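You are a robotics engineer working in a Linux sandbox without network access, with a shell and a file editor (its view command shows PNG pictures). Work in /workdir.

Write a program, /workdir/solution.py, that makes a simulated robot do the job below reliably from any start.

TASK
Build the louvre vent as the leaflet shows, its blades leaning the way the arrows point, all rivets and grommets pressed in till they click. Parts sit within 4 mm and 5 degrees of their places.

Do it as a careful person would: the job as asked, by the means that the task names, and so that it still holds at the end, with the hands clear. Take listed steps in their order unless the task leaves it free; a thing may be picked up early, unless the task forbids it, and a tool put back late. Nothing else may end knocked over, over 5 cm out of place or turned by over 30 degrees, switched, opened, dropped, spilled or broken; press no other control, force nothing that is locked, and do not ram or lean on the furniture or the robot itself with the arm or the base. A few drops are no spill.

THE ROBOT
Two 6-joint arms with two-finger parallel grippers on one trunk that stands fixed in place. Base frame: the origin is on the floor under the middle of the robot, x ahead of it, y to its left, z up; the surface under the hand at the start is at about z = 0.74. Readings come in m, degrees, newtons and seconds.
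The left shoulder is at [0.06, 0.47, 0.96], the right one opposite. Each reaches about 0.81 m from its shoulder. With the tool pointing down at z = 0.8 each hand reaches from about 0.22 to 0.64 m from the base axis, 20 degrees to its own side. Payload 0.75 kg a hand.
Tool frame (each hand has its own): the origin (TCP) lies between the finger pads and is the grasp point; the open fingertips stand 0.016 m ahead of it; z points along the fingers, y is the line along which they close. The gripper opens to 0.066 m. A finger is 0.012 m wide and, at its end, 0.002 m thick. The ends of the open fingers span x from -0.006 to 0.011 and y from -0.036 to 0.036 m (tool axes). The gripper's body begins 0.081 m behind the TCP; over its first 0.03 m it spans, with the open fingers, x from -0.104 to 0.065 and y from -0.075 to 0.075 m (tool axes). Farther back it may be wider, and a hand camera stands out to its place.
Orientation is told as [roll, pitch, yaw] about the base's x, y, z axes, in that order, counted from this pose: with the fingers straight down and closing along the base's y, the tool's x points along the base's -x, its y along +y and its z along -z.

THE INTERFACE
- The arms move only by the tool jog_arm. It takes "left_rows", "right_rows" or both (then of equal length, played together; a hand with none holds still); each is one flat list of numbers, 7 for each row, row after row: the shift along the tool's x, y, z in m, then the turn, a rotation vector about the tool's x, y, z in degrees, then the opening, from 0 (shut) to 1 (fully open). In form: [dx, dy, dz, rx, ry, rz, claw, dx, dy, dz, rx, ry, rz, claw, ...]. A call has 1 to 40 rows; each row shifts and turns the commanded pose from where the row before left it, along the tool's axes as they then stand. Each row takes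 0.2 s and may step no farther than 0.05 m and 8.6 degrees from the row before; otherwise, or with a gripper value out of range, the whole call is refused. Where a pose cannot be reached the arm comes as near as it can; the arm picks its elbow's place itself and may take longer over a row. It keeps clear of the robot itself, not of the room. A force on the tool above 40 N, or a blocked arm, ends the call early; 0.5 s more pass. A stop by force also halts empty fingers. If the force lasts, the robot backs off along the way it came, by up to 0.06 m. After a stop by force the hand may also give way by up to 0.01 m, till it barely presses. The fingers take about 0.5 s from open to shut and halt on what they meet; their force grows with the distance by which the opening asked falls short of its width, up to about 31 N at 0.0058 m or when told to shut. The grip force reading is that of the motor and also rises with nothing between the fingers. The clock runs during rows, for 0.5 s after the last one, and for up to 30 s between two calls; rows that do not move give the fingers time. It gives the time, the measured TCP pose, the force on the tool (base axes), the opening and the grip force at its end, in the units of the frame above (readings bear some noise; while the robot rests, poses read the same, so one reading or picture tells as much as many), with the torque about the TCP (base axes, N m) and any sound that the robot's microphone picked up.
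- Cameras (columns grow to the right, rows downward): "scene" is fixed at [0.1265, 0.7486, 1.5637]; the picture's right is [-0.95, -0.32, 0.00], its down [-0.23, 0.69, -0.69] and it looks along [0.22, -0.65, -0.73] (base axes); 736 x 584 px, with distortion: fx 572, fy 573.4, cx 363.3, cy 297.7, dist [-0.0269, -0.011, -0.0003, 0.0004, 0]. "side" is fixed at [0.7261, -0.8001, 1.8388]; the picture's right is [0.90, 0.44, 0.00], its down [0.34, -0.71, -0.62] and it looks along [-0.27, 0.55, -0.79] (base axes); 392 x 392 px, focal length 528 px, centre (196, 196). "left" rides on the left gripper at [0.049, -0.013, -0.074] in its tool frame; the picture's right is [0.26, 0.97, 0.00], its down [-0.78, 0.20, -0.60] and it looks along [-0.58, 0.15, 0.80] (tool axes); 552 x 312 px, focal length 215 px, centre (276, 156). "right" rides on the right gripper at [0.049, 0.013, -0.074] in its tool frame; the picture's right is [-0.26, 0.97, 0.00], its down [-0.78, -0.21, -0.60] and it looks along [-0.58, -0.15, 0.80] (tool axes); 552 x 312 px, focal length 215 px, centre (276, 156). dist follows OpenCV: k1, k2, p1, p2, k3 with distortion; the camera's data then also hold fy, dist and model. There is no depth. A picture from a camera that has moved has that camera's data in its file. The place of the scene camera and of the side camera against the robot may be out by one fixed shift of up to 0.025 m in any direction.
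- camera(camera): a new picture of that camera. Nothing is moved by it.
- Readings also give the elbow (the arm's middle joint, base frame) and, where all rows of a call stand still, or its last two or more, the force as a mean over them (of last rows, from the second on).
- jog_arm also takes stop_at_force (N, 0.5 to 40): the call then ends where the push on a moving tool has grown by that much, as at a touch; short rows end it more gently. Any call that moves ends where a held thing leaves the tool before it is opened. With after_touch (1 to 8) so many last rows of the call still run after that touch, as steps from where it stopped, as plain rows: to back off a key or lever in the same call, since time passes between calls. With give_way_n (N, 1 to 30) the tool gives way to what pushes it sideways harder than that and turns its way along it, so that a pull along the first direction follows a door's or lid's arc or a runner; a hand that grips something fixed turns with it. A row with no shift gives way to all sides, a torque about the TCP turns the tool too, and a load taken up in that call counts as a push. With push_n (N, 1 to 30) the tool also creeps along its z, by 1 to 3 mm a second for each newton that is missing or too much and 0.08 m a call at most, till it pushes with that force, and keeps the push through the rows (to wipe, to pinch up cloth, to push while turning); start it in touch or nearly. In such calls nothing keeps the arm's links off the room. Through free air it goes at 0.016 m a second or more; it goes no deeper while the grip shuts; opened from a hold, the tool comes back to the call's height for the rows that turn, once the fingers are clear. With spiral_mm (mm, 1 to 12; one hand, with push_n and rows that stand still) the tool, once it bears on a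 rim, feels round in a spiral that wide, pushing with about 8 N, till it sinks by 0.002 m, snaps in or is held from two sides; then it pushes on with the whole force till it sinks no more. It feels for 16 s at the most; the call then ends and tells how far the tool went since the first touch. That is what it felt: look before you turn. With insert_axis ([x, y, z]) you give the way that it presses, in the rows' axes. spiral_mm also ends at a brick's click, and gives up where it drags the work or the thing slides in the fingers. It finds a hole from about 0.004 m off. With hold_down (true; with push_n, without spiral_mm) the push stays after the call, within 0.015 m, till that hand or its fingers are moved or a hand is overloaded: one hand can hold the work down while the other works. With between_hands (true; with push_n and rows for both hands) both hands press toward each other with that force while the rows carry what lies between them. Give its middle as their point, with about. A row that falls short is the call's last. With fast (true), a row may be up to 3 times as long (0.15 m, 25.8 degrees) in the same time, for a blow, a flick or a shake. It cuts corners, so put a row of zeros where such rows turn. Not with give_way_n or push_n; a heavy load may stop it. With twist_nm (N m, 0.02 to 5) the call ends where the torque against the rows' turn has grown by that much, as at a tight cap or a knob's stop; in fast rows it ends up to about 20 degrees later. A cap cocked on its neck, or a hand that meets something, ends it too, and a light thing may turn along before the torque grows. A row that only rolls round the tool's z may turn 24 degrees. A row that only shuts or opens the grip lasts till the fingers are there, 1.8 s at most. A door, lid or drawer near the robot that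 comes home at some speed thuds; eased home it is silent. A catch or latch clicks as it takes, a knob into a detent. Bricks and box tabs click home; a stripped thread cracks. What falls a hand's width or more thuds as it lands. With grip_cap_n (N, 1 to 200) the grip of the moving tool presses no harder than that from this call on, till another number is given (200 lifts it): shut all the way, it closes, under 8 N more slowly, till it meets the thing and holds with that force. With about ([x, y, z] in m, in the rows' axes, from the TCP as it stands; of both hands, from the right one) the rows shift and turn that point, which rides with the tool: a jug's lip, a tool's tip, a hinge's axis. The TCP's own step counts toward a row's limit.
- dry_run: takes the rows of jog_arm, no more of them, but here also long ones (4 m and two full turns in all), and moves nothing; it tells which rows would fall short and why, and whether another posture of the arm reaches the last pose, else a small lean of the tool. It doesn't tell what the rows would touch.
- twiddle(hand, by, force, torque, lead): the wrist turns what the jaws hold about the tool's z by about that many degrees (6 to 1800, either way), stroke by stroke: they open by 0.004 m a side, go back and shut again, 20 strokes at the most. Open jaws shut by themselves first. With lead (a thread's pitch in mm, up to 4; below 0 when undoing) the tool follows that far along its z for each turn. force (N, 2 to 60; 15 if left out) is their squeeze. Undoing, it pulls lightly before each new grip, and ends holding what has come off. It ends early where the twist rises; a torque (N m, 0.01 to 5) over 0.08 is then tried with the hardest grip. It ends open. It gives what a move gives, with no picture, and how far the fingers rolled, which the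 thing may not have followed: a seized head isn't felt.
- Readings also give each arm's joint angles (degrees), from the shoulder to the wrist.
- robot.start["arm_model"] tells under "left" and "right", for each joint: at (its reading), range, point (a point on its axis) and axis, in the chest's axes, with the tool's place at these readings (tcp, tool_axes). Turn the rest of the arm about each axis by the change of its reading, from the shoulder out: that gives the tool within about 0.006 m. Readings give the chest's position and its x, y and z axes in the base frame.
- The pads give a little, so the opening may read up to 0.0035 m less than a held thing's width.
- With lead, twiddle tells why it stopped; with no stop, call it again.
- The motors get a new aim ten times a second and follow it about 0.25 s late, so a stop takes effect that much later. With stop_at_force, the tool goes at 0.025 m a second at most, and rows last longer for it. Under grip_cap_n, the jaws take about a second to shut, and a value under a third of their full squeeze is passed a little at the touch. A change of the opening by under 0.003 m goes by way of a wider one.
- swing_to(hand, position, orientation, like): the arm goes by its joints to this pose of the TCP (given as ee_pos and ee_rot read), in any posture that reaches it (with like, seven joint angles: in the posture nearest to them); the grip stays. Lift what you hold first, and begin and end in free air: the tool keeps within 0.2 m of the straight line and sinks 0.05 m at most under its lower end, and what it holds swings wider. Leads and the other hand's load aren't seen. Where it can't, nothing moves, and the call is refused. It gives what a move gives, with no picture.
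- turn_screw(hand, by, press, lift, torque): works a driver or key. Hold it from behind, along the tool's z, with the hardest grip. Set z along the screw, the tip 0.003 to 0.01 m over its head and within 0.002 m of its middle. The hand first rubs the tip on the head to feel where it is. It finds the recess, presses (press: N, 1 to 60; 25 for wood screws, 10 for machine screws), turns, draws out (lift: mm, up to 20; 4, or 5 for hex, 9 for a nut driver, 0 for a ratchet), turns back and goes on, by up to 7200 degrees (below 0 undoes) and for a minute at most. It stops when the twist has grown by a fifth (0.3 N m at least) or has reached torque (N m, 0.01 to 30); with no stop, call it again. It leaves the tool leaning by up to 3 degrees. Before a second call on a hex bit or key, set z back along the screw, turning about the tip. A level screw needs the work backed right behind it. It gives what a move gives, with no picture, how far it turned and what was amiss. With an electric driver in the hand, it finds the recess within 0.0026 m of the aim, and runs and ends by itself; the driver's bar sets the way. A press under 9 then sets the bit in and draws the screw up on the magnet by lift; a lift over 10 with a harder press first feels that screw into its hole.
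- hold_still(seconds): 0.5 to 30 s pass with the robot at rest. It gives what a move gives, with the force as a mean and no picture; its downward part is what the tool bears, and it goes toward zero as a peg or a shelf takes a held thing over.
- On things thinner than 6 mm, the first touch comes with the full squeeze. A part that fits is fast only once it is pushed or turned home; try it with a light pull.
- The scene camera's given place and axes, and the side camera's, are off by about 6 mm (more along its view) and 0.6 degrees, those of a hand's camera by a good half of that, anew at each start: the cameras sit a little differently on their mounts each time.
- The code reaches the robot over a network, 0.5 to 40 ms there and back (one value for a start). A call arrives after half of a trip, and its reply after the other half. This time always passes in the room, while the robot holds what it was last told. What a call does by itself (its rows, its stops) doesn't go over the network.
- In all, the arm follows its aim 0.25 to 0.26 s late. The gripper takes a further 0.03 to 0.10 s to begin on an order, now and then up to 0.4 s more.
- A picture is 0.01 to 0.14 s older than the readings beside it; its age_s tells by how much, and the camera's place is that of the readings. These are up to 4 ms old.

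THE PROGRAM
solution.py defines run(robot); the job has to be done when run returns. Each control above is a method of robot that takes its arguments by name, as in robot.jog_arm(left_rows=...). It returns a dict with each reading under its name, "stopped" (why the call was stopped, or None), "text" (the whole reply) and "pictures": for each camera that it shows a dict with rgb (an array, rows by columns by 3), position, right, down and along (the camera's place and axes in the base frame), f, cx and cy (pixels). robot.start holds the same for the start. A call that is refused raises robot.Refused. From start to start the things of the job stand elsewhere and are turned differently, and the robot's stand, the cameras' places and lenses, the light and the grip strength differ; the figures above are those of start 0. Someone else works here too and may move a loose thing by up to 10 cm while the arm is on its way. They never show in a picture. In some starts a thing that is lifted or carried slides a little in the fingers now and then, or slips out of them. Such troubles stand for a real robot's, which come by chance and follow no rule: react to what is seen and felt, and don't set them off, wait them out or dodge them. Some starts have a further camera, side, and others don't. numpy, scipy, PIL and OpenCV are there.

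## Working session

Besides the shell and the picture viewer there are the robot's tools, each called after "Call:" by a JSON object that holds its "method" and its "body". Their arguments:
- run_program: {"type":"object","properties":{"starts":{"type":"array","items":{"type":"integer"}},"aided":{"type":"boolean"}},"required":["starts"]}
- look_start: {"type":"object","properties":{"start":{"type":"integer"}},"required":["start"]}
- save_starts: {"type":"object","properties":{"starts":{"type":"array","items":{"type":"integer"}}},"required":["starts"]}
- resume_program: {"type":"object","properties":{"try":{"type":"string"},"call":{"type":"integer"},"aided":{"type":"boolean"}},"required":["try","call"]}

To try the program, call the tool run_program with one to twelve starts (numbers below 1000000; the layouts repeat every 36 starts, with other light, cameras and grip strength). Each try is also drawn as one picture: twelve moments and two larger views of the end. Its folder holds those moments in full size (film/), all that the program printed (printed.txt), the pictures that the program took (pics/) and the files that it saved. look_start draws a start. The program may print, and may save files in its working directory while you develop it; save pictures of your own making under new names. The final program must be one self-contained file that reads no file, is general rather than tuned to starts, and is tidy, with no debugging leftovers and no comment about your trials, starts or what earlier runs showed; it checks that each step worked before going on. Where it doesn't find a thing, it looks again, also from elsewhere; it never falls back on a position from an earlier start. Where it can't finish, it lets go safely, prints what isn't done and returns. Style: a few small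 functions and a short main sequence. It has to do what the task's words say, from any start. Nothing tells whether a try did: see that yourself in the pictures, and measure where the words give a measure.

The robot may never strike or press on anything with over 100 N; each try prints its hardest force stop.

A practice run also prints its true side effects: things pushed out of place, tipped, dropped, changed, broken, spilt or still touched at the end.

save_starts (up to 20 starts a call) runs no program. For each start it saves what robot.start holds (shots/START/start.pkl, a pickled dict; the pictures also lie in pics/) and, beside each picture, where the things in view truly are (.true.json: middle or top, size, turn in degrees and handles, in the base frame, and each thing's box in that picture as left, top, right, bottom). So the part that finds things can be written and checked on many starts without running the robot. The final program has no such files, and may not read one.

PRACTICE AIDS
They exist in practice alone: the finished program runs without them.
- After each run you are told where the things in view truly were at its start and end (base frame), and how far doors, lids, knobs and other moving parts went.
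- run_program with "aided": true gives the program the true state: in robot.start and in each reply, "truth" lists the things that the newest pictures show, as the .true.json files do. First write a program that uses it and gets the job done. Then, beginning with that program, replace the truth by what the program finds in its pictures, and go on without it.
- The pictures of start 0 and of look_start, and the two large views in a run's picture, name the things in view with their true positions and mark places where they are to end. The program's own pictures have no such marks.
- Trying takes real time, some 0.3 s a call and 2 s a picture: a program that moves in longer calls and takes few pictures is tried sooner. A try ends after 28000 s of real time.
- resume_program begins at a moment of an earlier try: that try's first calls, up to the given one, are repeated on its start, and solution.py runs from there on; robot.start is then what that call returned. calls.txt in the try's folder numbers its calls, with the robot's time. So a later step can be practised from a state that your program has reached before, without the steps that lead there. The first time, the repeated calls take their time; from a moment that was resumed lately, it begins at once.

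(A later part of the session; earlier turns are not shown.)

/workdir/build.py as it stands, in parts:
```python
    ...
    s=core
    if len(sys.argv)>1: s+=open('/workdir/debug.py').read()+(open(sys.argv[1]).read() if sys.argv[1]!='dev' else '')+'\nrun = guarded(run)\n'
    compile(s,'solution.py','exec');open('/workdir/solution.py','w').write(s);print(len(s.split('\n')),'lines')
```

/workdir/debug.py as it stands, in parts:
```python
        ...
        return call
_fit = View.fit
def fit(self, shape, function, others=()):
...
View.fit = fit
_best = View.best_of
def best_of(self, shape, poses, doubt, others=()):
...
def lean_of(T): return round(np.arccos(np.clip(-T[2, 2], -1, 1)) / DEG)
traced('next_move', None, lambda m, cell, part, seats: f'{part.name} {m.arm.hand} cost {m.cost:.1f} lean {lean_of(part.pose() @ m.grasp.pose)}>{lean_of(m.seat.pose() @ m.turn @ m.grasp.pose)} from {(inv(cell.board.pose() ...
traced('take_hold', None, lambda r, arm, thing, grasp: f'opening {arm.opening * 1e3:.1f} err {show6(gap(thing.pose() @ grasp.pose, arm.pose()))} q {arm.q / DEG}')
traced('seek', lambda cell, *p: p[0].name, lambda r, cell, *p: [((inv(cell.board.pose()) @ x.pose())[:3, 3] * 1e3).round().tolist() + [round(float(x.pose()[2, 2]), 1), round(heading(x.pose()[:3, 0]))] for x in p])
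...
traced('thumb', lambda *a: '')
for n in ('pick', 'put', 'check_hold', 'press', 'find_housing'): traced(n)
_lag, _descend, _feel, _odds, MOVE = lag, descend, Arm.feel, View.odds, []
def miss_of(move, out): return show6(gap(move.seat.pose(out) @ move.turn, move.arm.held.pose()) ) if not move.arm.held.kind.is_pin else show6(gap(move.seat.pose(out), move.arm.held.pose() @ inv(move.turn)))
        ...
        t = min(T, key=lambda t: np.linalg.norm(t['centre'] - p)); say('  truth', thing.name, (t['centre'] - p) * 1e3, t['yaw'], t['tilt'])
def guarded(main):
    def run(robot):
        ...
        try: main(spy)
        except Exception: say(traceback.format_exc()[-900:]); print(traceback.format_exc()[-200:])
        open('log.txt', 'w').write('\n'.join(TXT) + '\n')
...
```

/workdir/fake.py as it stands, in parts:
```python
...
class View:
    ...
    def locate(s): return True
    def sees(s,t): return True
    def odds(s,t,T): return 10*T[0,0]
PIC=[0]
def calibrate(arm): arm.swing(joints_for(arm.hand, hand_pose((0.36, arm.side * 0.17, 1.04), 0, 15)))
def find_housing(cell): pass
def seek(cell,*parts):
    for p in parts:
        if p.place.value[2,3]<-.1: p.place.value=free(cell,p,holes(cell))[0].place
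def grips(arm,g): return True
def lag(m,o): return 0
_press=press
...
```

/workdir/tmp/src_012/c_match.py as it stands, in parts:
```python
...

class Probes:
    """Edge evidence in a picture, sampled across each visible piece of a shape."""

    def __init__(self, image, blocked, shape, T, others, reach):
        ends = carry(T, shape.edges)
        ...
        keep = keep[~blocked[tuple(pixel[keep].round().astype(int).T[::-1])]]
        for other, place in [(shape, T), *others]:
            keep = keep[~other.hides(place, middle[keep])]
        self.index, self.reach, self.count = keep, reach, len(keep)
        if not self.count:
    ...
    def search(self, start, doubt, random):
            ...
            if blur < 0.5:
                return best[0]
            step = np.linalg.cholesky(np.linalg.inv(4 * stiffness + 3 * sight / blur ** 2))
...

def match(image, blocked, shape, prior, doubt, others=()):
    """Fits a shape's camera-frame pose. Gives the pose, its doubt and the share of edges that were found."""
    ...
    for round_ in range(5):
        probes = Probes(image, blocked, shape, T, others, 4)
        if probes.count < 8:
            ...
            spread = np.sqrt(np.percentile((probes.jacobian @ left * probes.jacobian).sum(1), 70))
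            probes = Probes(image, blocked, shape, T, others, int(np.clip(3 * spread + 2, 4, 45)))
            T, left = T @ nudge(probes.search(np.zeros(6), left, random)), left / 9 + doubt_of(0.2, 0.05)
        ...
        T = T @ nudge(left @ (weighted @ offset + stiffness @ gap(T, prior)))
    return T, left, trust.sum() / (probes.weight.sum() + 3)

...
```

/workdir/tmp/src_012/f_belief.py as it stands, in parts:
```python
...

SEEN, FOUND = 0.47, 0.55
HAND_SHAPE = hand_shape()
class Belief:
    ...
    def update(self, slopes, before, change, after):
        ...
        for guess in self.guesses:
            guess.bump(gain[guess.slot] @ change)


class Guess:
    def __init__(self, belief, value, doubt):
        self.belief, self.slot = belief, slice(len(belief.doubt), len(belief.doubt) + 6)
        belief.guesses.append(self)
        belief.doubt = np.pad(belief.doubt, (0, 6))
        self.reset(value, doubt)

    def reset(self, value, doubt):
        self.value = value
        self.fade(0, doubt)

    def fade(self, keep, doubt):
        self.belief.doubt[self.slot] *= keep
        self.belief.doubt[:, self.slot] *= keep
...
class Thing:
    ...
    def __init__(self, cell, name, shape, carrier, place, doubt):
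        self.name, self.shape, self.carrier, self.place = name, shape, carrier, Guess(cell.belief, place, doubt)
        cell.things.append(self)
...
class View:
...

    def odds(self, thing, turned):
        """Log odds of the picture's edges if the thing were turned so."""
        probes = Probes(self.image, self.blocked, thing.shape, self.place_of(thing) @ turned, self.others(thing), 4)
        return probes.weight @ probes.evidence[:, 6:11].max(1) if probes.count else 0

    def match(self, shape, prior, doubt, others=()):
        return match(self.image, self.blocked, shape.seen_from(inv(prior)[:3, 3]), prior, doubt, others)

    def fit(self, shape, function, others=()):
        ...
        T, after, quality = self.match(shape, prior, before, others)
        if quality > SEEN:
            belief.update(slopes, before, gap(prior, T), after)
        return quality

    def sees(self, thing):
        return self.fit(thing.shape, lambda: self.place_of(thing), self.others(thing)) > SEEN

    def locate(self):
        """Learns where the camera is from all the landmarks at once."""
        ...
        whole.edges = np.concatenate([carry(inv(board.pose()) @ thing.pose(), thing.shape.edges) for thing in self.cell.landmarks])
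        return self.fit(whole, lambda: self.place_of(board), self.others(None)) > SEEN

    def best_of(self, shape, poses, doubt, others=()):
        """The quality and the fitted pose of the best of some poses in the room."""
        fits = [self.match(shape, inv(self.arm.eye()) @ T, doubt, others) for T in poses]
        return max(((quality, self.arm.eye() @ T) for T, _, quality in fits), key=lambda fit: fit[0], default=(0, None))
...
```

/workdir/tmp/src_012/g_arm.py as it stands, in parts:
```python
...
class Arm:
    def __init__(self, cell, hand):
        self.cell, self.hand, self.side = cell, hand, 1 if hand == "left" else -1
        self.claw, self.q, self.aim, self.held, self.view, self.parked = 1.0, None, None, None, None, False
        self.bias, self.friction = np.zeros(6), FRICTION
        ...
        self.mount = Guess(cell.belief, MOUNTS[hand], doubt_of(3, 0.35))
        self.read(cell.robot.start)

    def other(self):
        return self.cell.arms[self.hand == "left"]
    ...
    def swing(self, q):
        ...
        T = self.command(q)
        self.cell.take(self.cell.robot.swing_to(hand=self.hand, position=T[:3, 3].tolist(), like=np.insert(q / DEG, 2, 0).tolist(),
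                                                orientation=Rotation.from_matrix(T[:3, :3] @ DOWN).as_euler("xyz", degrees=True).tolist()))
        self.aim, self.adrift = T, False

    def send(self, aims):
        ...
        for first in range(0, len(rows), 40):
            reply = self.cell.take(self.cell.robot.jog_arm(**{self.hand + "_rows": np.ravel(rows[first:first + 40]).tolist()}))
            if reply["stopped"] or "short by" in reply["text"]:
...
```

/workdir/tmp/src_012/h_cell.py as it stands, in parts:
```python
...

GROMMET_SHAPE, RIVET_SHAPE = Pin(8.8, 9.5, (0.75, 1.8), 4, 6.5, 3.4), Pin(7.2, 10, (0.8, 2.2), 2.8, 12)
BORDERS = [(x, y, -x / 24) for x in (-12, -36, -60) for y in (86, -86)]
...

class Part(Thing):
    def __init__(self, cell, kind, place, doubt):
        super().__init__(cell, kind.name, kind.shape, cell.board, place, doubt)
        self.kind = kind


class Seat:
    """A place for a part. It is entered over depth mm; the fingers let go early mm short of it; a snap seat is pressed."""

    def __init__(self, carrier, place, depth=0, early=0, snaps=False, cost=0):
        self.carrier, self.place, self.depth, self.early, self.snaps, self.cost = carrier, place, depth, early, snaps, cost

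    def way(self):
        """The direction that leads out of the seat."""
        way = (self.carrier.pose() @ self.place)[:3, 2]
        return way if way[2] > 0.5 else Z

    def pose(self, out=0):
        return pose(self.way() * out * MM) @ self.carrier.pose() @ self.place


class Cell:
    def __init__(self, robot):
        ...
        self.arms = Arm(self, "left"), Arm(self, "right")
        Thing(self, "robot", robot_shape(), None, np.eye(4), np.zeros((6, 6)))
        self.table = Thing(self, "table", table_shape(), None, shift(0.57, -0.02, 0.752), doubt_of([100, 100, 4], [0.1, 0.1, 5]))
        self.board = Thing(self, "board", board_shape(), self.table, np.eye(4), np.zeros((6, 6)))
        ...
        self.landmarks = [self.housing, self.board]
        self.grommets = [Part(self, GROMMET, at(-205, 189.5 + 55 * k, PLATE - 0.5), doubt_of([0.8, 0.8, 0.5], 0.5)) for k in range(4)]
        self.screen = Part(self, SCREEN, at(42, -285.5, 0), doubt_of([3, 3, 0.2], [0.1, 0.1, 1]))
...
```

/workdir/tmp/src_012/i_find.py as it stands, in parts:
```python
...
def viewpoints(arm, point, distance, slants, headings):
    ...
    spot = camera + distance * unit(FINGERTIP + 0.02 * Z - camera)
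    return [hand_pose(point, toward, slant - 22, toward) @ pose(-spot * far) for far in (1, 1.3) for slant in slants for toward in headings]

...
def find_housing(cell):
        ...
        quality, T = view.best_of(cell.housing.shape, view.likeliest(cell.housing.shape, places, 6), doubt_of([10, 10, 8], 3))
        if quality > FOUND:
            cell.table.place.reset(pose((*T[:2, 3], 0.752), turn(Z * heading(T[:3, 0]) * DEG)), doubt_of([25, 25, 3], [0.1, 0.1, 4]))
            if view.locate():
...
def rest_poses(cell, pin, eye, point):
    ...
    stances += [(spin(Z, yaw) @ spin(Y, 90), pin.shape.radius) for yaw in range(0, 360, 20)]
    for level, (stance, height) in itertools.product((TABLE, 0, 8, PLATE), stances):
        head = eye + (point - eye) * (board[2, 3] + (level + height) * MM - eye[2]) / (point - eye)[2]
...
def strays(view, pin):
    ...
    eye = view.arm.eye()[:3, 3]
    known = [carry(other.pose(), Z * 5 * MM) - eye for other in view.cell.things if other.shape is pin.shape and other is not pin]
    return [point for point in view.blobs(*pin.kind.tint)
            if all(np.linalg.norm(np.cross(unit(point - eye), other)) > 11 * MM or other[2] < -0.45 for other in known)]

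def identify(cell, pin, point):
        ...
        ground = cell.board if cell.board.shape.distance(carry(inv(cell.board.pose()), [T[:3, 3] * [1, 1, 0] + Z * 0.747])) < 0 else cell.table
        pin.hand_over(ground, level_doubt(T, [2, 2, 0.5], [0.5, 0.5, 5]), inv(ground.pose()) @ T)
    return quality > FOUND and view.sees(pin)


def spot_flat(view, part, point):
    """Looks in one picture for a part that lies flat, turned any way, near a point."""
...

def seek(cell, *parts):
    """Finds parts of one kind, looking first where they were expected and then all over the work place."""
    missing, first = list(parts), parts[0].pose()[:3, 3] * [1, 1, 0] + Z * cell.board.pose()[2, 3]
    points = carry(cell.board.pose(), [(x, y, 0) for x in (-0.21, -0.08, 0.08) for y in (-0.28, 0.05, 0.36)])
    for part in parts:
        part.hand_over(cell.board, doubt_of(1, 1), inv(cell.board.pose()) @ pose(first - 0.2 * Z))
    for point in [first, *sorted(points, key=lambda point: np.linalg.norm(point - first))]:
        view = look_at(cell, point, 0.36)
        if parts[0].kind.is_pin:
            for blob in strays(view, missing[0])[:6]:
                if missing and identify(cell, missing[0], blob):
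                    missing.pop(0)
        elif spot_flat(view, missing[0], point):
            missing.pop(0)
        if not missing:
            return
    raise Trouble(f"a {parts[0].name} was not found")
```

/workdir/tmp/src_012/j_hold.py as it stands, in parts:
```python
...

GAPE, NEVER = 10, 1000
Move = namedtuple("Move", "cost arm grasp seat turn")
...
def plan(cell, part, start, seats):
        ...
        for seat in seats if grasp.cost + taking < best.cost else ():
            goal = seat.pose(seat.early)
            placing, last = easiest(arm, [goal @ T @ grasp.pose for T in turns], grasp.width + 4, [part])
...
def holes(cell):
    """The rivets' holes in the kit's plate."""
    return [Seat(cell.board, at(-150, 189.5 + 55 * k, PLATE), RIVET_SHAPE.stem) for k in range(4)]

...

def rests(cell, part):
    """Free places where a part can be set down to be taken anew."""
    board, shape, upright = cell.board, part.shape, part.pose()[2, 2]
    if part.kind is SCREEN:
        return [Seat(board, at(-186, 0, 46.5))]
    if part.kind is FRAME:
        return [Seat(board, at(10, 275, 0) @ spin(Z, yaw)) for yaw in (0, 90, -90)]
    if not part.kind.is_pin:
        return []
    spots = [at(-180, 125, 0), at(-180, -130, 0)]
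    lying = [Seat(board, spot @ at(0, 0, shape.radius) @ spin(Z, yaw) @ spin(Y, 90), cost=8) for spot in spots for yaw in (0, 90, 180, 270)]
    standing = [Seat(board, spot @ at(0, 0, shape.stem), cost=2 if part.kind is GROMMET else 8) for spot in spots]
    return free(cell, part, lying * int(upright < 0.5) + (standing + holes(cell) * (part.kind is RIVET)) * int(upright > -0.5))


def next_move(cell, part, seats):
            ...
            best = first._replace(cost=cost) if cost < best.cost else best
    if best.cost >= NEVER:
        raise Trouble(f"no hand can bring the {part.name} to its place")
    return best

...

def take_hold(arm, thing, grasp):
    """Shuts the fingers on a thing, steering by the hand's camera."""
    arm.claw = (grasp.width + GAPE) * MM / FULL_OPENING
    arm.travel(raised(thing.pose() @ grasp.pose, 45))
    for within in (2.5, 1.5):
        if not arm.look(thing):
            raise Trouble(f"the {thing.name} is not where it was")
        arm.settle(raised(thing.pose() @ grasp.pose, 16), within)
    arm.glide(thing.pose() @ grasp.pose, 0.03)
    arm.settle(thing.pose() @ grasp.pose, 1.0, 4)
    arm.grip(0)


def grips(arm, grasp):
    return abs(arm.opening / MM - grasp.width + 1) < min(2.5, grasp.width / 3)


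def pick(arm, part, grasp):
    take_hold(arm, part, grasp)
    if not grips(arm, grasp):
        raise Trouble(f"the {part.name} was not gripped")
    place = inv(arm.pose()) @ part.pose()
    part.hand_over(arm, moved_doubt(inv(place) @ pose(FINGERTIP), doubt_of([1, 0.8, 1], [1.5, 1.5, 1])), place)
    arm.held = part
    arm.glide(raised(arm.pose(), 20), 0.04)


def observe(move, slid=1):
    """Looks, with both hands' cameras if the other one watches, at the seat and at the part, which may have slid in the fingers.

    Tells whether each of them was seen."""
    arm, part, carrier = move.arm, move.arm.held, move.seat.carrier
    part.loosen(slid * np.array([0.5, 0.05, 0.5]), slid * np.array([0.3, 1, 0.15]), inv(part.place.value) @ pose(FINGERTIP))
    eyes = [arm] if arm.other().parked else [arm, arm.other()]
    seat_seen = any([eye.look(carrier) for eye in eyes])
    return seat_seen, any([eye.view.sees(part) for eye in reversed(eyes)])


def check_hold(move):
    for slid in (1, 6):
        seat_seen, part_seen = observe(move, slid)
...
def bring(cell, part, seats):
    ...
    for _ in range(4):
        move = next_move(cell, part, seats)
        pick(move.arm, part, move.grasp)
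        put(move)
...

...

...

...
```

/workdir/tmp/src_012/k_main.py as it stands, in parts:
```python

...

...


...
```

```bash
cd /workdir; export OMP_NUM_THREADS=1 OPENBLAS_NUM_THREADS=1; cat > ed.py <<'E'
import re
class F:
    def __init__(s,n): import glob; s.p=glob.glob(f'/workdir/src/{n}_*.py')[0] if len(n)==1 else n; s.s=open(s.p).read()
    def __enter__(s): return s
    def __exit__(s,t,*a):
        if t is None: open(s.p,'w').write(s.s)
    def rep(s,a,b):
        assert s.s.count(a)==1,(s.s.count(a),a); s.s=s.s.replace(a,b)
    def span(s,name,indent=''):
        m=re.search(r'^%s(def|class) %s\b.*?(?=\n\n%s|\n?\Z)'%(indent,name,r'\n' if not indent else r'(?:\n|    def )'),s.s,re.S|re.M); assert m,name; return m.span()
    def fn(s,name,new,indent=''):
        a,b=s.span(name,indent)
        if not new: s.s=s.s[:a].rstrip('\n')+s.s[b:]
        else: s.s=s.s[:a]+new.strip('\n')+s.s[b:]
    def me(s,name,new): s.fn(name,new,'    ')
E
python3 - <<'E'
from ed import F
with F('c') as f:
    f.rep("def __init__(self, image, blocked, shape, T, others, reach):","def __init__(self, image, blocked, shape, T, reach):")
    f.rep("""        for other, place in [(shape, T), *others]:
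            keep = keep[~other.hides(place, middle[keep])]
""","""        keep = keep[~shape.hides(T, middle[keep])]
""")
    f.rep('''class Probes:
''','''def in_sight(shape, T, others):
    """What shows of a shape at the camera-frame pose T, with other shapes at their poses round it."""
    outline, seen = shape.seen_from(inv(T)[:3, 3]), Shape()
    middles = carry(T, outline.edges.mean(1))
    keep = np.flatnonzero((np.abs(project(middles) - CENTRE) < CENTRE + 50).all(1))
    for other, place in others:
        keep = keep[~other.hides(place, middles[keep])]
    seen.edges, seen.boxes = outline.edges[keep], outline.boxes
    return seen


class Probes:
''')
    f.rep("def match(image, blocked, shape, prior, doubt, others=()):","def match(image, blocked, shape, prior, doubt):")
    f.rep("Probes(image, blocked, shape, T, others, 4)","Probes(image, blocked, shape, T, 4)")
    f.rep("Probes(image, blocked, shape, T, others, int(","Probes(image, blocked, shape, T, int(")
    f.rep("(probes.weight.sum() + 3)","(probes.weight.sum() + 1.5 + len(shape.edges) / 200)")
with F('f') as f:
    f.rep("SEEN, FOUND = 0.47, 0.55","SEEN, FOUND, CLEAR = 0.47, 0.55, 0.63")
    f.rep('''            guess.bump(gain[guess.slot] @ change)
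''','''            guess.bump(gain[guess.slot] @ change)

    def measure(self, function, T, noise):
        """Takes in that the pose function() was found to be T."""
        prior, slopes = self.linearise(function)
        before = slopes @ self.doubt @ slopes.T + doubt_of(0.2, 0.1)
        share = before @ np.linalg.inv(before + noise)
        self.update(slopes, before, share @ gap(prior, T), before - share @ before)

    def widened(self, guesses):
        """The doubt if these guesses were far less sure than is believed."""
        doubt = self.doubt.copy()
        for guess in guesses:
            doubt[guess.slot, guess.slot] += guess.slack
        return doubt
''')
    f.rep('''        self.value = value
        self.fade(0, doubt)''','''        self.value, self.slack = value, 25 * doubt
        self.fade(0, doubt)''')
    f.me('odds','''
    def odds(self, thing, turned):
        """Log odds of the picture's edges if the thing were turned so."""
        T = self.place_of(thing) @ turned
        probes = Probes(self.image, self.blocked, in_sight(thing.shape, T, self.others(thing)), T, 4)
        return probes.weight @ probes.evidence[:, 6:11].max(1) if probes.count else 0
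''')
    f.me('match','')
    f.me('fit','''
    def fit(self, shape, function, others=(), loose=()):
        """Matches a shape that is expected at the camera-frame pose function(), and learns from it if it is there.

        If the match is not clear, it is tried again as though the loose guesses had shifted unnoticed."""
        belief, best = self.cell.belief, None
        prior, slopes = belief.linearise(function)
        outline, bar = in_sight(shape, prior, others), SEEN
        for doubt in (belief.doubt, belief.widened(loose)):
            before = slopes @ doubt @ slopes.T + doubt_of(0.2, 0.1)
            T, after, quality = match(self.image, self.blocked, outline, prior, before)
            if quality > bar:
                best, belief.doubt = (before, gap(prior, T), after), doubt
            if quality > CLEAR:
                break
            bar = max(FOUND, quality + 0.06)
        if best:
            belief.update(slopes, *best)
        return best is not None
''')
    f.me('sees','''
    def sees(self, thing):
        return self.fit(thing.shape, lambda: self.place_of(thing), self.others(thing), [thing.place])
''')
    f.rep("return self.fit(whole, lambda: self.place_of(board), self.others(None)) > SEEN","return self.fit(whole, lambda: self.place_of(board), self.others(None), [self.arm.flex, board.place])")
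    f.rep("fits = [self.match(shape, inv(self.arm.eye()) @ T, doubt, others) for T in poses]","fits = [match(self.image, self.blocked, in_sight(shape, T, others), T, doubt) for T in inv(self.arm.eye()) @ np.reshape(poses, (-1, 4, 4))]")
    f.rep('''self.name, self.shape, self.carrier, self.place = name, shape, carrier, Guess(cell.belief, place, doubt)''','''self.name, self.shape, self.carrier, self.place = name, shape, carrier, Guess(cell.belief, place, doubt)''')
with F('g') as f:
    f.me('feel','')
    f.rep('''        self.cell.take(self.cell.robot.swing_to(hand=self.hand, position=T[:3, 3].tolist(), like=np.insert(q / DEG, 2, 0).tolist(),
                                                orientation=Rotation.from_matrix(T[:3, :3] @ DOWN).as_euler("xyz", degrees=True).tolist()))
''','''        self.cell.call("swing_to", hand=self.hand, position=T[:3, 3].tolist(), like=np.insert(q / DEG, 2, 0).tolist(),
                       orientation=Rotation.from_matrix(T[:3, :3] @ DOWN).as_euler("xyz", degrees=True).tolist())
''')
    f.rep('''reply = self.cell.take(self.cell.robot.jog_arm(**{self.hand + "_rows": np.ravel(rows[first:first + 40]).tolist()}))''','''reply = self.cell.call("jog_arm", **{self.hand + "_rows": np.ravel(rows[first:first + 40]).tolist()})''')
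    f.rep("self.claw, self.q, self.aim, self.held, self.view, self.parked = 1.0, None, None, None, None, False","self.claw, self.parked, self.adrift = 1.0, False, True\n        self.q = self.aim = self.held = self.undo = self.view = None")
with F('h') as f:
    f.rep("Pin(8.8, 9.5, (0.75, 1.8), 4, 6.5, 3.4), Pin(7.2, 10, (0.8, 2.2), 2.8, 12)","Pin(8.85, 10, (0.75, 1.8), 4, 6, 3.4), Pin(7.3, 10, (0.8, 2.2), 2.8, 12)")
    f.fn('Part','''
class Part(Thing):
    """A part of the kit. While it is lost, it is thought to be out of the way under the table."""

    def __init__(self, cell, kind, place, doubt):
        super().__init__(cell, kind.name, kind.shape, cell.board, place, doubt)
        self.kind = kind

    def lost(self):
        return self.pose()[2, 3] < 0.6

    def lose(self, cell):
        self.hand_over(cell.table, doubt_of(1, 1), inv(cell.table.pose()) @ pose((*self.pose()[:2, 3], 0.5)))


def straight(*distances, way=Z):
    return [pose(way * mm * MM) for mm in distances]
''')
    f.fn('Seat','''
class Seat:
    """A place for a part, with the steps that lead there: shifts and tilts in the carrier's axes. The fingers let go at the last one."""

    def __init__(self, carrier, place, steps=straight(4, 0), snaps=False, watched=False, cost=0):
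        self.carrier, self.place, self.steps, self.snaps, self.watched, self.cost = carrier, place, steps, snaps, watched, cost

    def pose(self, step=np.eye(4)):
        return self.carrier.pose() @ pose(self.place[:3, 3]) @ step @ pose(axes=self.place[:3, :3])

    def way(self):
        """The direction that leads out of the seat."""
        return unit((self.pose(self.steps[-2]) - self.pose(self.steps[-1]))[:3, 3])
''')
    f.rep("np.eye(4), np.zeros((6, 6)))\n        self.housing","np.eye(4), doubt_of([1, 1, 0.01], [0.01, 0.01, 0.2]))\n        self.housing")
    f.rep("at(-205, 189.5 + 55 * k, PLATE - 0.5)","at(-205, 189.9 + 55 * k, PLATE)")
    f.me('take','''
    def call(self, control, **arguments):
        """Makes a move, takes its readings and counts the pins that were heard to snap in and did not pop out."""
        try:
            reply = getattr(self.robot, control)(**arguments)
        except self.robot.Refused as refusal:
            raise Trouble(f"a move was refused ({refusal})") from refusal
        for arm in self.arms:
            arm.read(reply)
        heard = reply["text"].partition("heard:")[2].partition("\\n")[0]
        self.snaps += heard.count("snap") + heard.count("click") - heard.count("pop")
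        return reply
''')
with F('i') as f:
    f.rep("for far in (1, 1.3) for","for far in (1, 1.3, 1.7, 2.2) for")
    f.fn('find_housing','''
def find_housing(cell, anchor):
    """Finds the housing, and with it the place of what it rides on: the table with the board, or the board alone."""
    places = flat_places(cell.board.pose(), (0.15, 0.2), range(-12, 13, 4))
    for (x, y), arm in itertools.product(((0.42, 0.1), (0.5, 0.15), (0.38, 0)), cell.arms):
        arm.travel(hand_pose((x, arm.side * y, 1.02), -arm.side * 20, 22, -arm.side * 40))
        view = View(arm)
        quality, T = view.best_of(cell.housing.shape, view.likeliest(cell.housing.shape, places, 6), doubt_of([10, 10, 8], 3))
        if quality > FOUND:
            level = pose((*T[:2, 3], cell.board.pose()[2, 3]), turn(Z * heading(T[:3, 0]) * DEG))
            anchor.place.value = anchor.place.value @ inv(anchor.pose()) @ level @ inv(cell.housing.pose()) @ anchor.pose()
            anchor.loosen([25, 25, 0.1], [0.01, 0.01, 4])
            cell.belief.measure(lambda: view.place_of(cell.housing), inv(arm.eye()) @ T, doubt_of(2, 0.5))
            if view.locate():
                return
    raise Trouble("the housing was not found")
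''')
    f.rep("(TABLE, 0, 8, PLATE)","(TABLE, 0, FOOT, PLATE)")
    f.rep('''    if quality > FOUND:
        ground =''','''    if quality > SEEN:
        ground =''')
    f.rep("return quality > FOUND and view.sees(pin)","return quality > SEEN")
    f.rep('''level_doubt(T, [2, 2, 0.5], [0.5, 0.5, 5]), inv(ground.pose()) @ T)
''','''level_doubt(T, [2, 2, 0.5], [0.5, 0.5, 5]), inv(ground.pose()) @ T)
        view.sees(pin)
''')
    f.fn('spot_flat','''
def spot(view, part, point):
    """Looks in one picture for a part that rests on its foot, turned any way, near a point."""
    board = view.cell.board
    places = flat_places(pose((*point[:2], board.pose()[2, 3])), (0.12, 0.12), range(0, 180, 4))
    for twin in [other for other in view.cell.things if other.shape is part.shape and not other.lost()]:
        places = places[np.abs(carry(inv(twin.pose()), places[:, :3, 3])[:, 0]) > 0.012]
    poses, doubt = view.likeliest(part.shape, places, 3), doubt_of([5, 5, 3], [2, 2, 3])
    quality, T = view.best_of(part.shape, [T @ spin(Z, yaw) for T in poses for yaw in (0, 90, 180, 270)], doubt, view.others(part))
    if quality > FOUND:
        part.hand_over(board, doubt, inv(board.pose()) @ T)
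        view.sees(part)
''')
    f.fn('seek','''
def seek(cell, *parts):
    """Finds what it can of some lost parts of one kind, looking first where they were last and then all over the work place."""
    first = np.r_[parts[0].pose()[:2, 3], cell.board.pose()[2, 3]]
    points = carry(cell.board.pose(), [(x, y, 0) for x in (-0.21, -0.08, 0.08) for y in (-0.28, 0.05, 0.36)])
    for point in [first, *sorted(points, key=lambda point: np.linalg.norm(point - first))]:
        missing = [part for part in parts if part.lost()]
        if not missing:
            return
        view = look_at(cell, point, 0.36)
        if not missing[0].kind.is_pin:
            spot(view, missing[0], point)
            continue
        for blob in strays(view, missing[0])[:6]:
            if missing and identify(cell, missing[0], blob):
                missing.pop(0)


def find(cell, part):
    """Makes sure that a part's place is known."""
    if part.lost():
        seek(cell, part)
        if part.lost():
            raise Trouble(f"the {part.name} was not found")
        if part.kind is FRAME:
            orient(cell, part, (81, 0, 20))
''')
    f.rep("or other[2] < -0.45 for other in known)]","for other in known)]")
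    f.rep("if other.shape is pin.shape and other is not pin]","if other.shape is pin.shape and not other.lost()]")
with F('j') as f:
    f.rep("goal = seat.pose(seat.early)","goal = seat.pose(seat.steps[-1])")
    f.rep("at(-150, 189.5 + 55 * k, PLATE), RIVET_SHAPE.stem)","at(-150, 189.9 + 55 * k, PLATE), straight(15, 7, 3, 0))")
    f.rep("return [Seat(board, at(-186, 0, 46.5))]","return [Seat(board, at(-186, 0, 46.5), straight(5, 1))]")
    a=f.s.index("def take_hold");b=f.s.index("\n\n\n# ---------------------------------------------------------------- sliding")
    f.s=f.s[:a]+'''def take_hold(arm, thing, grasp):
    """Shuts the fingers on a thing, steering by the hand's camera. Tells whether they hold it."""
    arm.claw = (grasp.width + GAPE) * MM / FULL_OPENING
    arm.travel(raised(thing.pose() @ grasp.pose, 45))
    for within in (2.5, 1.5):
        if not arm.look(thing):
            return False
        arm.settle(raised(thing.pose() @ grasp.pose, 16), within)
    arm.glide(thing.pose() @ grasp.pose, 0.03)
    arm.settle(thing.pose() @ grasp.pose, 1.0, 4)
    arm.grip(0)
    return grips(arm, grasp)


def grips(arm, grasp):
    return abs(arm.opening / MM - grasp.width + 1) < min(2.5, grasp.width / 2.5)


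def pick(arm, part, grasp):
    if not take_hold(arm, part, grasp):
        part.lose(arm.cell)
        raise Trouble(f"the {part.name} is not where it was")
    arm.held, arm.undo = part, Move(0, arm, grasp, Seat(part.carrier, part.place.value, straight(18, 9, 0.5)), np.eye(4))
    place = inv(arm.pose()) @ part.pose()
    part.hand_over(arm, moved_doubt(inv(place) @ pose(FINGERTIP), doubt_of([1, 0.6, 1], [1.2, 2, 1])), place)
    arm.glide(raised(arm.pose(), 20), 0.04)


def observe(move):
    """Looks, with both hands' cameras if the other one watches, at the seat and at the part, which may have slid in the fingers.

    Tells whether both were seen."""
    arm, part, carrier = move.arm, move.arm.held, move.seat.carrier
    if not grips(arm, move.grasp):
        raise Trouble(f"the {part.name} slipped out of the hand")
    part.loosen([0.6, 0.05, 0.6], [0.3, 1.2, 0.15], inv(part.place.value) @ pose(FINGERTIP))
    eyes = [arm] if arm.other().parked else [arm, arm.other()]
    seat_seen = any([eye.look(carrier) for eye in eyes])
    return any([eye.view.sees(part) for eye in reversed(eyes)]) and (seat_seen or len(move.seat.steps) < 3)


def tool_for(move, step):
    """The hand's pose that holds the part at a step on its way into the seat."""
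    return move.seat.pose(step) @ move.turn @ inv(move.arm.held.place.value)


def lag(part, T, way):
    """By how many mm a part's hindmost corner lies short of the pose T."""
    points = part.shape.surface()
    return ((carry(part.pose(), points) - carry(T, points)) @ way).max() / MM


def advance(move, step):
    """Moves the held part on by a step, with a light push if need be. Tells whether it got there without catching."""
    arm, seat = move.arm, move.seat
    for force in (0, 3):
        arm.glide(tool_for(move, step), 0.02, push=-seat.way() * force)
        if seat.watched:
            observe(move)
        if lag(arm.held, seat.pose(step) @ move.turn, seat.way()) < 2.8:
            return True
    return False


def enter(move):
    """Lines the held part up and moves it in. Where it catches, it is lifted and tried again a little aside."""
    arm, seat, first = move.arm, move.seat, move.seat.steps[0]
    arm.travel(raised(tool_for(move, first), 18))
    if seat.watched:
        watch(arm.other(), seat.pose(first)[:3, 3])
    observe(move)
    for attempt in range(14):
        aside = at(*0.5 * np.sqrt(attempt) * np.array([np.cos(2.4 * attempt), np.sin(2.4 * attempt)]), 0)
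        arm.settle(raised(tool_for(move, first), 1), 2)
        if not observe(move):
            raise Trouble(f"the {arm.held.name} is not seen over its place")
        arm.settle(tool_for(move, aside @ first), 0.8)
        for count, step in enumerate(seat.steps[1:], 1):
            if not advance(move, aside @ step):
                break
        else:
            return
        for step in reversed(seat.steps[:count]):
            arm.glide(tool_for(move, aside @ step), 0.04, push=np.zeros(3))
    raise Trouble(f"the {arm.held.name} does not go in")


def press(arm, T, snaps, forces):
    """Pushes down at a pose, harder and harder, till a pin is heard to snap, and then eases off."""
    for force in forces:
        if arm.cell.snaps <= snaps:
            arm.glide(T, push=-Z * force)
    arm.glide(arm.pose(), push=-Z)


def release(move):
    """Opens the fingers a little and draws them back."""
    arm, seat, part = move.arm, move.seat, move.arm.held
    fall = np.linalg.norm(seat.steps[-1][:3, 3]) / MM
    part.hand_over(seat.carrier, doubt_of([1, 1, 1 + fall / 5], [1, 1, 0.7]), seat.place @ move.turn)
    arm.cell.jolt()
    arm.held = None
    arm.grip(move.grasp.width + 5)
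    arm.glide(pose(seat.way() * 25 * MM) @ arm.pose())


def thumb(arm, T, pin, snaps):
    """Presses a pin home with the shut fingertips. The hand held it at the pose T."""
    top = pin.shape.height - 2.6
    arm.grip(0)
    arm.settle(raised(T, top + 4), 1.2)
    press(arm, raised(T, top - 1), snaps, (5, 12, 20, 28))
    arm.glide(raised(arm.pose(), 20))


def sits(move, part):
    arm = move.arm
    arm.claw = (move.grasp.width + 25) * MM / FULL_OPENING
    arm.glide(raised(arm.pose(), 15))
    eyes = [arm] if arm.other().parked else [arm.other(), arm]
    for eye in eyes:
        eye.look(part.carrier)
    if not any([eye.view.sees(part) for eye in eyes]):
        return False
    miss = gap(move.seat.pose() @ move.turn, part.pose())
    return np.linalg.norm(miss[:3]) < 3 * MM and np.linalg.norm(miss[3:]) < 3.5 * DEG


def put(move):
    arm, part, cell, snaps = move.arm, move.arm.held, move.arm.cell, move.arm.cell.snaps
    enter(move)
    home = tool_for(move, np.eye(4))
    if move.seat.snaps:
        press(arm, home, snaps, (5, 10, 16))
    release(move)
    if move.seat.snaps and cell.snaps <= snaps:
        thumb(arm, home, part, snaps)
        if cell.snaps <= snaps:
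            raise Trouble(f"the {part.name} does not click")
    if not sits(move, part) and not move.seat.snaps:
        raise Trouble(f"the {part.name} does not sit in its place")


def bring(cell, part, seats):
    """Brings a part to one of the seats, by way of resting places if need be."""
    find(cell, part)
    for _ in range(4):
        move = next_move(cell, part, seats)
        pick(move.arm, part, move.grasp)
        put(move)
        if move.seat in seats:
            return
    raise Trouble(f"the {part.name} could not be brought to its place")


# ---------------------------------------------------------------- when something goes amiss

def put_back(arm):
    """Returns the held part to where it was taken from, or at the least lets go of it close over that place."""
    move = arm.undo
    try:
        enter(move)
    except Trouble:
        arm.glide(tool_for(move, move.seat.steps[-1]), 0.02, push=np.zeros(3))
    release(move)


def clear_hands(cell):
    for arm in cell.arms:
        if arm.held and grips(arm, arm.undo.grasp):
            put_back(arm)
        elif arm.held:
            arm.held.lose(cell)
            arm.held = None
        if not arm.parked:
            arm.grip(arm.opening / MM + 5)
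            arm.glide(raised(arm.pose(), 30))


def recover(cell):
    """Empties and lifts the hands, and makes sure of the board's place."""
    clear_hands(cell)
    if not look_at(cell, cell.housing.pose()[:3, 3], 0.3).locate():
        find_housing(cell, cell.board)


def insist(cell, step, *arguments):
    """Does a step, and begins it anew when it goes amiss."""
    for attempt in range(5):
        try:
            if attempt:
                recover(cell)
            return step(cell, *arguments)
        except Trouble as trouble:
            print(f"{trouble}; that was attempt {attempt + 1}")
            last = trouble
    raise last'''+f.s[b:]
    f.rep("for _ in range(8):\n        if abs(goal()","for _ in range(10):\n        if abs(goal()")
    f.rep("        take_hold(arm, board, rail)\n","        if not take_hold(arm, board, rail):\n            raise Trouble(\"the board was not gripped\")\n")
open('src/k_main.py','w').write('''

# ---------------------------------------------------------------- the job

WORKING_DISTANCE = 0.463
CORNERS = ((1, -1), (-1, -1), (1, 1), (-1, 1))


def survey(cell):
    for arm in cell.arms:
        calibrate(arm)
    find_housing(cell, cell.table)
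    orient(cell, cell.housing, (0, 118, FOOT))
    insist(cell, find, cell.frame)


def gather_rivets(cell):
    """Stands the loose rivets that are within reach in the plate's holes, where they ride safely with the board."""
    insist(cell, seek, *cell.rivets)
    for rivet in cell.rivets:
        seats = free(cell, rivet, holes(cell))
        stowed = any(np.linalg.norm((seat.pose() - rivet.pose())[:3, 3]) < 3 * MM for seat in seats)
        if not stowed and not rivet.lost() and next_move(cell, rivet, seats).cost < 60:
            insist(cell, bring, rivet, seats)


def draw_board_near(cell):
    insist(cell, slide_board, lambda: shift(min(WORKING_DISTANCE - cell.table.pose()[0, 3], 0)) @ cell.table.pose(), 9)


def fit_grommets(cell):
    for grommet, (x, y) in zip(cell.grommets, CORNERS):
        insist(cell, bring, grommet, [Seat(cell.housing, at(x * 55, y * 122, FOOT), straight(9, 6, 1), snaps=True)])


def fit_screen(cell):
    """The screen goes in tilted, which makes it narrower, and is levelled between the walls."""
    steps = [at(0, 0, out) @ spin(X, tilt) for out, tilt in ((72, 10), (61, 10), (45, 10), (30, 10), (12, 0), (1, 0))]
    insist(cell, bring, cell.screen, [Seat(cell.housing, at(0, 0, FOOT), steps, watched=True)])


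def fit_combs(cell):
    """A comb goes in clear of its wall, is laid against it and slides down behind the ribs."""
    for comb, side in zip(cell.combs, (-1, 1)):
        steps = [at(0, -side * inward, out) for out, inward in ((52, 2.5), (44, 2.5), (43, -0.5), (34, -0.5), (24, 0), (16, 0))]
        insist(cell, bring, comb, [Seat(cell.housing, at(0, side * 86, FOOT + 3) @ spin(Z, -90), steps, watched=True)])
        cell.landmarks.append(comb)


def fit_blades(cell):
    slant = spin(Y, -SLOT_LEAN)
    for blade, slot in zip(cell.blades, (2, 1, 0, 5, 4, 3)):
        right, left = [comb.place.value[:3, 3] for comb in cell.combs]
        between = shift((left + right)[0] / 2) @ spin(Z, heading(left - right) - 90)
        place = between @ at(-49.5 + 24 * slot, 0, FOOT + 21.5) @ slant
        insist(cell, bring, blade, [Seat(cell.housing, place, straight(41, 34, 27, 18, 10, way=slant[:3, 2]), watched=True)])


def fit_frame(cell):
    cell.frame.loosen([4, 4, 1], [1, 1, 2])
    insist(cell, bring, cell.frame, [Seat(cell.housing, at(0, 0, RIM - 9), straight(13, 4, 0), watched=True)])
    cell.landmarks[2:] = [cell.frame]


def fit_rivets(cell):
    for rivet, (x, y) in zip(sorted(cell.rivets, key=lambda rivet: rivet.pose()[1, 3]), CORNERS):
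        insist(cell, bring, rivet, [Seat(cell.frame, at(x * 94, y * 62, 12), straight(15, 7, 3, 0), snaps=True)])


def clear_away(cell):
    """Lets go of everything, returns the board to its place and draws the hands back."""
    clear_hands(cell)
    insist(cell, slide_board, cell.table.pose, 8)
    for arm in cell.arms:
        arm.park()


STEPS = [survey, gather_rivets, draw_board_near, gather_rivets, fit_grommets, fit_screen, fit_combs, fit_blades, fit_frame, fit_rivets]


def run(robot):
    cell = Cell(robot)
    for steps in (STEPS, [clear_away]):
        for done, step in enumerate(steps):
            try:
                step(cell)
            except Trouble as trouble:
                print(f"Not done, because {trouble}:", ", ".join(left.__name__.replace("_", " ") for left in steps[done:]))
                break
''')
with F('j') as f:
    f.rep('''    if best.cost >= NEVER:
        raise Trouble(f"no hand can bring the {part.name} to its place")
    return best''','''    return best''')
    f.rep('''        move = next_move(cell, part, seats)
        pick(''','''        move = next_move(cell, part, seats)
        if move.cost >= NEVER:
            break
        pick(''')
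E
cat offl.py | head -40; sed -n '/def fit(self/,/def locate/p' src/f_belief.py
```

```text
# offline planner check with true places
exec(open('dv.py').read())
from truth import things
class R: pass
def setup(s):
    r=R();r.start=pickle.load(open(f'shots/{s}/start.pkl','rb'));cell=Cell(r);T=things(s)
    cb=sorted([t for t in T if 'comb' in t['name']],key=lambda t:-t['centre'][0])[0]
    B=pose([*cb["centre"][:2],.752],turn(Z*cb["yaw"]*DEG))@at(155,0,0);cell.table.place.value=B
    f=[t for t in T if 'frame' in t['name']][0];cell.frame.place.value=inv(B)@pose([*f['centre'][:2],.752])@spin(Z,f['yaw']+90)
    for rv,t in zip(cell.rivets,[t for t in T if 'rivet' in t['name']]):
        P=pose(t['centre'])@spin(Z,t['yaw'])@(spin(Y,90) if 60<t['tilt']<120 else spin(X,180) if t['tilt']>120 else np.eye(4))@at(0,0,1)
        rv.place.value=inv(B)@P
    return cell
OUT=[]
def pick(arm,part,grasp): arm.held_=part;arm.g=grasp.pose
def put(move):
    arm,seat,turn=move.arm,move.seat,move.turn
    part=arm.held_;T0=part.pose()@arm.g;part.carrier=seat.carrier;part.place.value=seat.place@turn;T1=seat.pose(seat.early)@turn@arm.g
    ln=lambda T:np.arccos(-T[2,2])/DEG
    OUT.append(f'{part.name[0]}{arm.hand[0].upper()}{ln(T0):.0f}>{ln(T1):.0f}m{min(arm.margin(T0),arm.margin(T1)):.0f}')
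for s in map(int,sys.argv[1:]):
    cell=setup(s);OUT.clear();t0=time.time()
    def stow(cell):
        for rv in cell.rivets:
            if rv.place.value[2,3]<-.1: rv.place.value=free(cell,rv,holes(cell))[0].place;continue
            bring(cell,rv,free(cell,rv,holes(cell)))
        cell.board.place.value=shift(WORKING_DISTANCE-cell.board.pose()[0,3])
    for step in (stow,fit_grommets, fit_screen, fit_combs, fit_blades, fit_frame, fit_rivets):
        try: step(cell)
        except Trouble as e: OUT.append(f'!!{e}!!')
        OUT.append('|')
    print(s,' '.join(OUT),f'{time.time()-t0:.0f}s',flush=True)
    def fit(self, shape, function, others=(), loose=()):
        """Matches a shape that is expected at the camera-frame pose function(), and learns from it if it is there.

        If the match is not clear, it is tried again as though the loose guesses had shifted unnoticed."""
        belief, best = self.cell.belief, None
        prior, slopes = belief.linearise(function)
        outline, bar = in_sight(shape, prior, others), SEEN
        for doubt in (belief.doubt, belief.widened(loose)):
            before = slopes @ doubt @ slopes.T + doubt_of(0.2, 0.1)
            T, after, quality = match(self.image, self.blocked, outline, prior, before)
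            if quality > bar:
                best, belief.doubt = (before, gap(prior, T), after), doubt
            if quality > CLEAR:
                break
            bar = max(FOUND, quality + 0.06)
        if best:
            belief.update(slopes, *best)
        return best is not None

    def sees(self, thing):
        return self.fit(thing.shape, lambda: self.place_of(thing), self.others(thing), [thing.place])

    def locate(self):
```

```bash
cd /workdir; export OMP_NUM_THREADS=1 OPENBLAS_NUM_THREADS=1; python3 - <<'E'
from ed import F
with F('h') as f:
    f.fn('Seat','''
class Seat:
    """A place for a part, with the steps that lead there: shifts and tilts in the carrier's axes. The fingers let go at the last one.

    A part snaps into it, is watched by the other hand on its way in, or need only be laid there roughly."""

    def __init__(self, carrier, place, steps, manner="plain", cost=0):
        self.carrier, self.place, self.steps, self.manner, self.cost = carrier, place, steps, manner, cost

    def pose(self, step=np.eye(4)):
        return self.carrier.pose() @ pose(self.place[:3, 3]) @ step @ pose(axes=self.place[:3, :3])

    def way(self):
        """The direction that leads out of the seat."""
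        return unit((self.pose(self.steps[-2]) - self.pose(self.steps[-1]))[:3, 3])
''')
with F('g') as f:
    f.rep("self.q = self.aim = self.held","self.q = self.held")
    f.rep("        self.read(cell.robot.start)\n","        self.read(cell.robot.start)\n        self.aim = chain(hand, self.q)[0]\n")
with F('j') as f:
    f.fn('rests','''
def rests(cell, part):
    """Free places where a part can be set down to be taken anew."""
    def rest(place, cost=0):
        return Seat(cell.board, place, straight(5, 0.5), "rough", cost)

    if not part.kind.is_pin:
        places = {SCREEN: [at(-186, 0, 46.5)], FRAME: [at(10, 275, 0) @ spin(Z, yaw) for yaw in (0, 90, -90)]}
        return [rest(place) for place in places.get(part.kind, ())]
    spots, shape, upright = [at(-180, 125, 0), at(-180, -130, 0)], part.shape, part.pose()[2, 2]
    lying = [rest(spot @ at(0, 0, shape.radius) @ spin(Z, yaw) @ spin(Y, 90), 8) for spot in spots for yaw in (0, 90, 180, 270)]
    standing = [rest(spot @ at(0, 0, shape.stem), 2 if part.kind is GROMMET else 8) for spot in spots]
    return free(cell, part, lying * int(upright < 0.5) + (standing + holes(cell) * (part.kind is RIVET)) * int(upright > -0.5))
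''')
    f.rep("straight(18, 9, 0.5)), np.eye(4))","straight(18, 9, 0.5), \"rough\"), np.eye(4))")
    f.rep("(seat_seen or len(move.seat.steps) < 3)",'(seat_seen or move.seat.manner == "rough")')
    f.s=f.s.replace("if seat.watched:",'if seat.manner == "watched":')
    f.rep("    if move.seat.snaps:\n",'    if move.seat.manner == "snaps":\n')
    f.rep("if move.seat.snaps and cell",'if move.seat.manner == "snaps" and cell')
    f.rep("and not move.seat.snaps:",'and move.seat.manner in ("plain", "watched"):')
    f.rep("0.3).locate():","0.3).sees(cell.housing):")
    f.rep("        if not arm.parked:\n            arm.grip(","        if arm.pose()[2, 3] < 0.9:\n            arm.grip(")
with F('k') as f:
    f.s=f.s.replace("snaps=True",'"snaps"').replace("watched=True",'"watched"').replace("straight(9, 6, 1)","straight(9, 1)")
with F('debug.py') as f:
    a=f.s.index("_fit = View.fit");b=f.s.index("_best = View.best_of")
    f.s=f.s[:a]+'''_fit, _match, _view, QS = View.fit, match, View.__init__, []
def match(*a):
    r = _match(*a); QS.append(r[2]); return r
def view_init(self, arm): _view(self, arm); self.number = NP[0]
View.__init__ = view_init
def fit(self, shape, function, others=(), loose=()):
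    QS.clear(); a = function(); ok = _fit(self, shape, function, others, loose); b = function()
    name = next((t.name for t in self.cell.things if t.shape is shape), 'all')
    wide = ok and len(QS) > 1 and QS[1] > max(FOUND, QS[0] + 0.06); q = QS[1] if wide else QS[0]
    FITS.append((self.number, self.arm.hand, name, q, a, b, self.arm.opening, self.arm.mount.value, None))
    if q > 0: say(f'    pic {self.number} {self.arm.hand[0]} {name} ' + ('WIDE ' if wide else '') + 'q' + '/'.join(f'{x:.2f}' for x in QS), show6(gap(a, b)))
    return ok
View.fit = fit
'''+f.s[b:]
    f.rep("f'{part.name} {m.arm.hand} cost","f'{part.name} NO PLAN' if m.arm is None else f'{part.name} {m.arm.hand} cost")
    f.rep("lambda r, arm, thing, grasp: f'opening","lambda r, arm, thing, grasp: f'{r} {thing.name} opening")
    f.rep("for n in ('pick', 'put', 'check_hold', 'press', 'find_housing'): traced(n)","for n in ('pick', 'put', 'press', 'find_housing', 'bring', 'slide_board'): traced(n)\nfor n in ('recover', 'put_back'): traced(n, lambda *a: '')")
    a=f.s.index("_lag, _descend");b=f.s.index("def odds(self")
    f.s=f.s[:a]+'''_lag, _advance, _odds, MOVE = lag, advance, View.odds, []
def miss_of(move, step):
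    A, B = move.seat.pose(step), move.arm.held.pose() @ inv(move.turn); R = move.seat.carrier.pose()[:3, :3]
    return np.r_[(B - A)[:3, 3] @ R * 1e3, A[:3, :3] @ gap(A, B)[3:] @ R / DEG].round(1)
def lag(part, T, way):
    r = _lag(part, T, way); move, step = MOVE
    say(f'  at {np.linalg.norm(step[:3, 3]) * 1e3:.0f} lag {r:.1f}', miss_of(move, step), 'F', move.arm.force.round()); return r
def advance(move, step):
    aside = step @ inv(move.seat.steps[1])
    if abs(aside[2, 3]) < 1e-5 and np.abs(aside[:3, 3]).max() < 0.0022:
        say('  lined', stamp(), miss_of(move, move.seat.steps[0]), 'aside', aside[:2, 3] * 1e3, 'waist', round(heading(move.arm.pose()[:3, 3] - SHOULDERS[move.arm.hand])))
    MOVE[:] = move, step; return _advance(move, step)
'''+f.s[b:]
    f.rep("print(traceback.format_exc()[-200:])","print(traceback.format_exc()[-120:])")
    f.s=f.s.replace("def guarded(main):","_print = print\ndef print(*a): say('PRINT', *a); _print(*a)\ndef guarded(main):")
with F('fake.py') as f:
    f.rep("def find_housing(cell): pass","def find_housing(cell,a): pass")
    f.rep("def lag(m,o)","def lag(*a)")
    f.rep("if p.place.value[2,3]<-.1: p","if p.lost(): p")
    f.rep("def sees(s,t): return True","def sees(s,t): return True\n    def best_of(s,*a): return 0,None")
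    f.rep("def lag(*a)","def slide_board(cell,goal,w): cell.board.place.value=inv(cell.table.pose())@goal()\ndef lag(*a)")
E
python3 build.py && (timeout 500 python3 fake.py 0 22 & timeout 500 python3 fake.py 34 26; wait)
```

```text
1486 lines
0 sim 787 calls 346 pics 228 nearest hands 28@269 cpu 49 l28/51/-62 l28/58/-63 r28/58/78 l28/58/-78 l28/58/-78 l28/58/-78 l28/58/-78 l28/58/-78 l28/58/-78 r28/51/62
34 sim 779 calls 337 pics 223 nearest hands 28@258 cpu 81 l28/51/-62 l28/58/-63 l28/58/-63 l34/50/-77 l28/58/-78 l28/58/-78 l34/50/-77 l34/50/-77 l28/58/-78 r28/51/62
22 sim 832 calls 359 pics 233 nearest hands 40@186 cpu 54 r28/65/78 l28/58/-63 r28/58/78 l28/58/-78 l28/58/-78 l28/58/-78 l28/51/-77 l28/51/-77 l28/58/-78 r28/51/62
26 sim 808 calls 347 pics 228 nearest hands 28@268 cpu 66 l28/51/-62 l28/58/-63 r28/58/63 l28/58/-78 l28/58/-78 l28/58/-78 l28/58/-78 l28/58/-78 l28/58/-78 r28/51/62
```

```bash
cd /workdir; cat > body.py <<'E'
STEPS[:] = [survey, draw_board_near, fit_screen, fit_combs, fit_blades, fit_frame, fit_rivets]
FAILS = [0]
def insist(cell, step, *arguments):
    for attempt in range(2):
        try:
            if attempt: recover(cell)
            return step(cell, *arguments)
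        except Trouble as trouble:
            say('PRINT', trouble); last = trouble
    FAILS[0] += 1
    if FAILS[0] > 1 or step is not bring or arguments[0].name in ('screen', 'comb'): raise last
    clear_hands(cell)
def clear_away(cell): clear_hands(cell); [a.park() for a in cell.arms]
E
sed -i 's/for attempt in range(14):/for attempt in range(TRIES):/; s/^GAPE, NEVER = 10, 1000/GAPE, NEVER, TRIES = 10, 1000, 14/' src/j_hold.py; echo "TRIES = 5" >> body.py; python3 build.py body.py
```

```text
1601 lines
```

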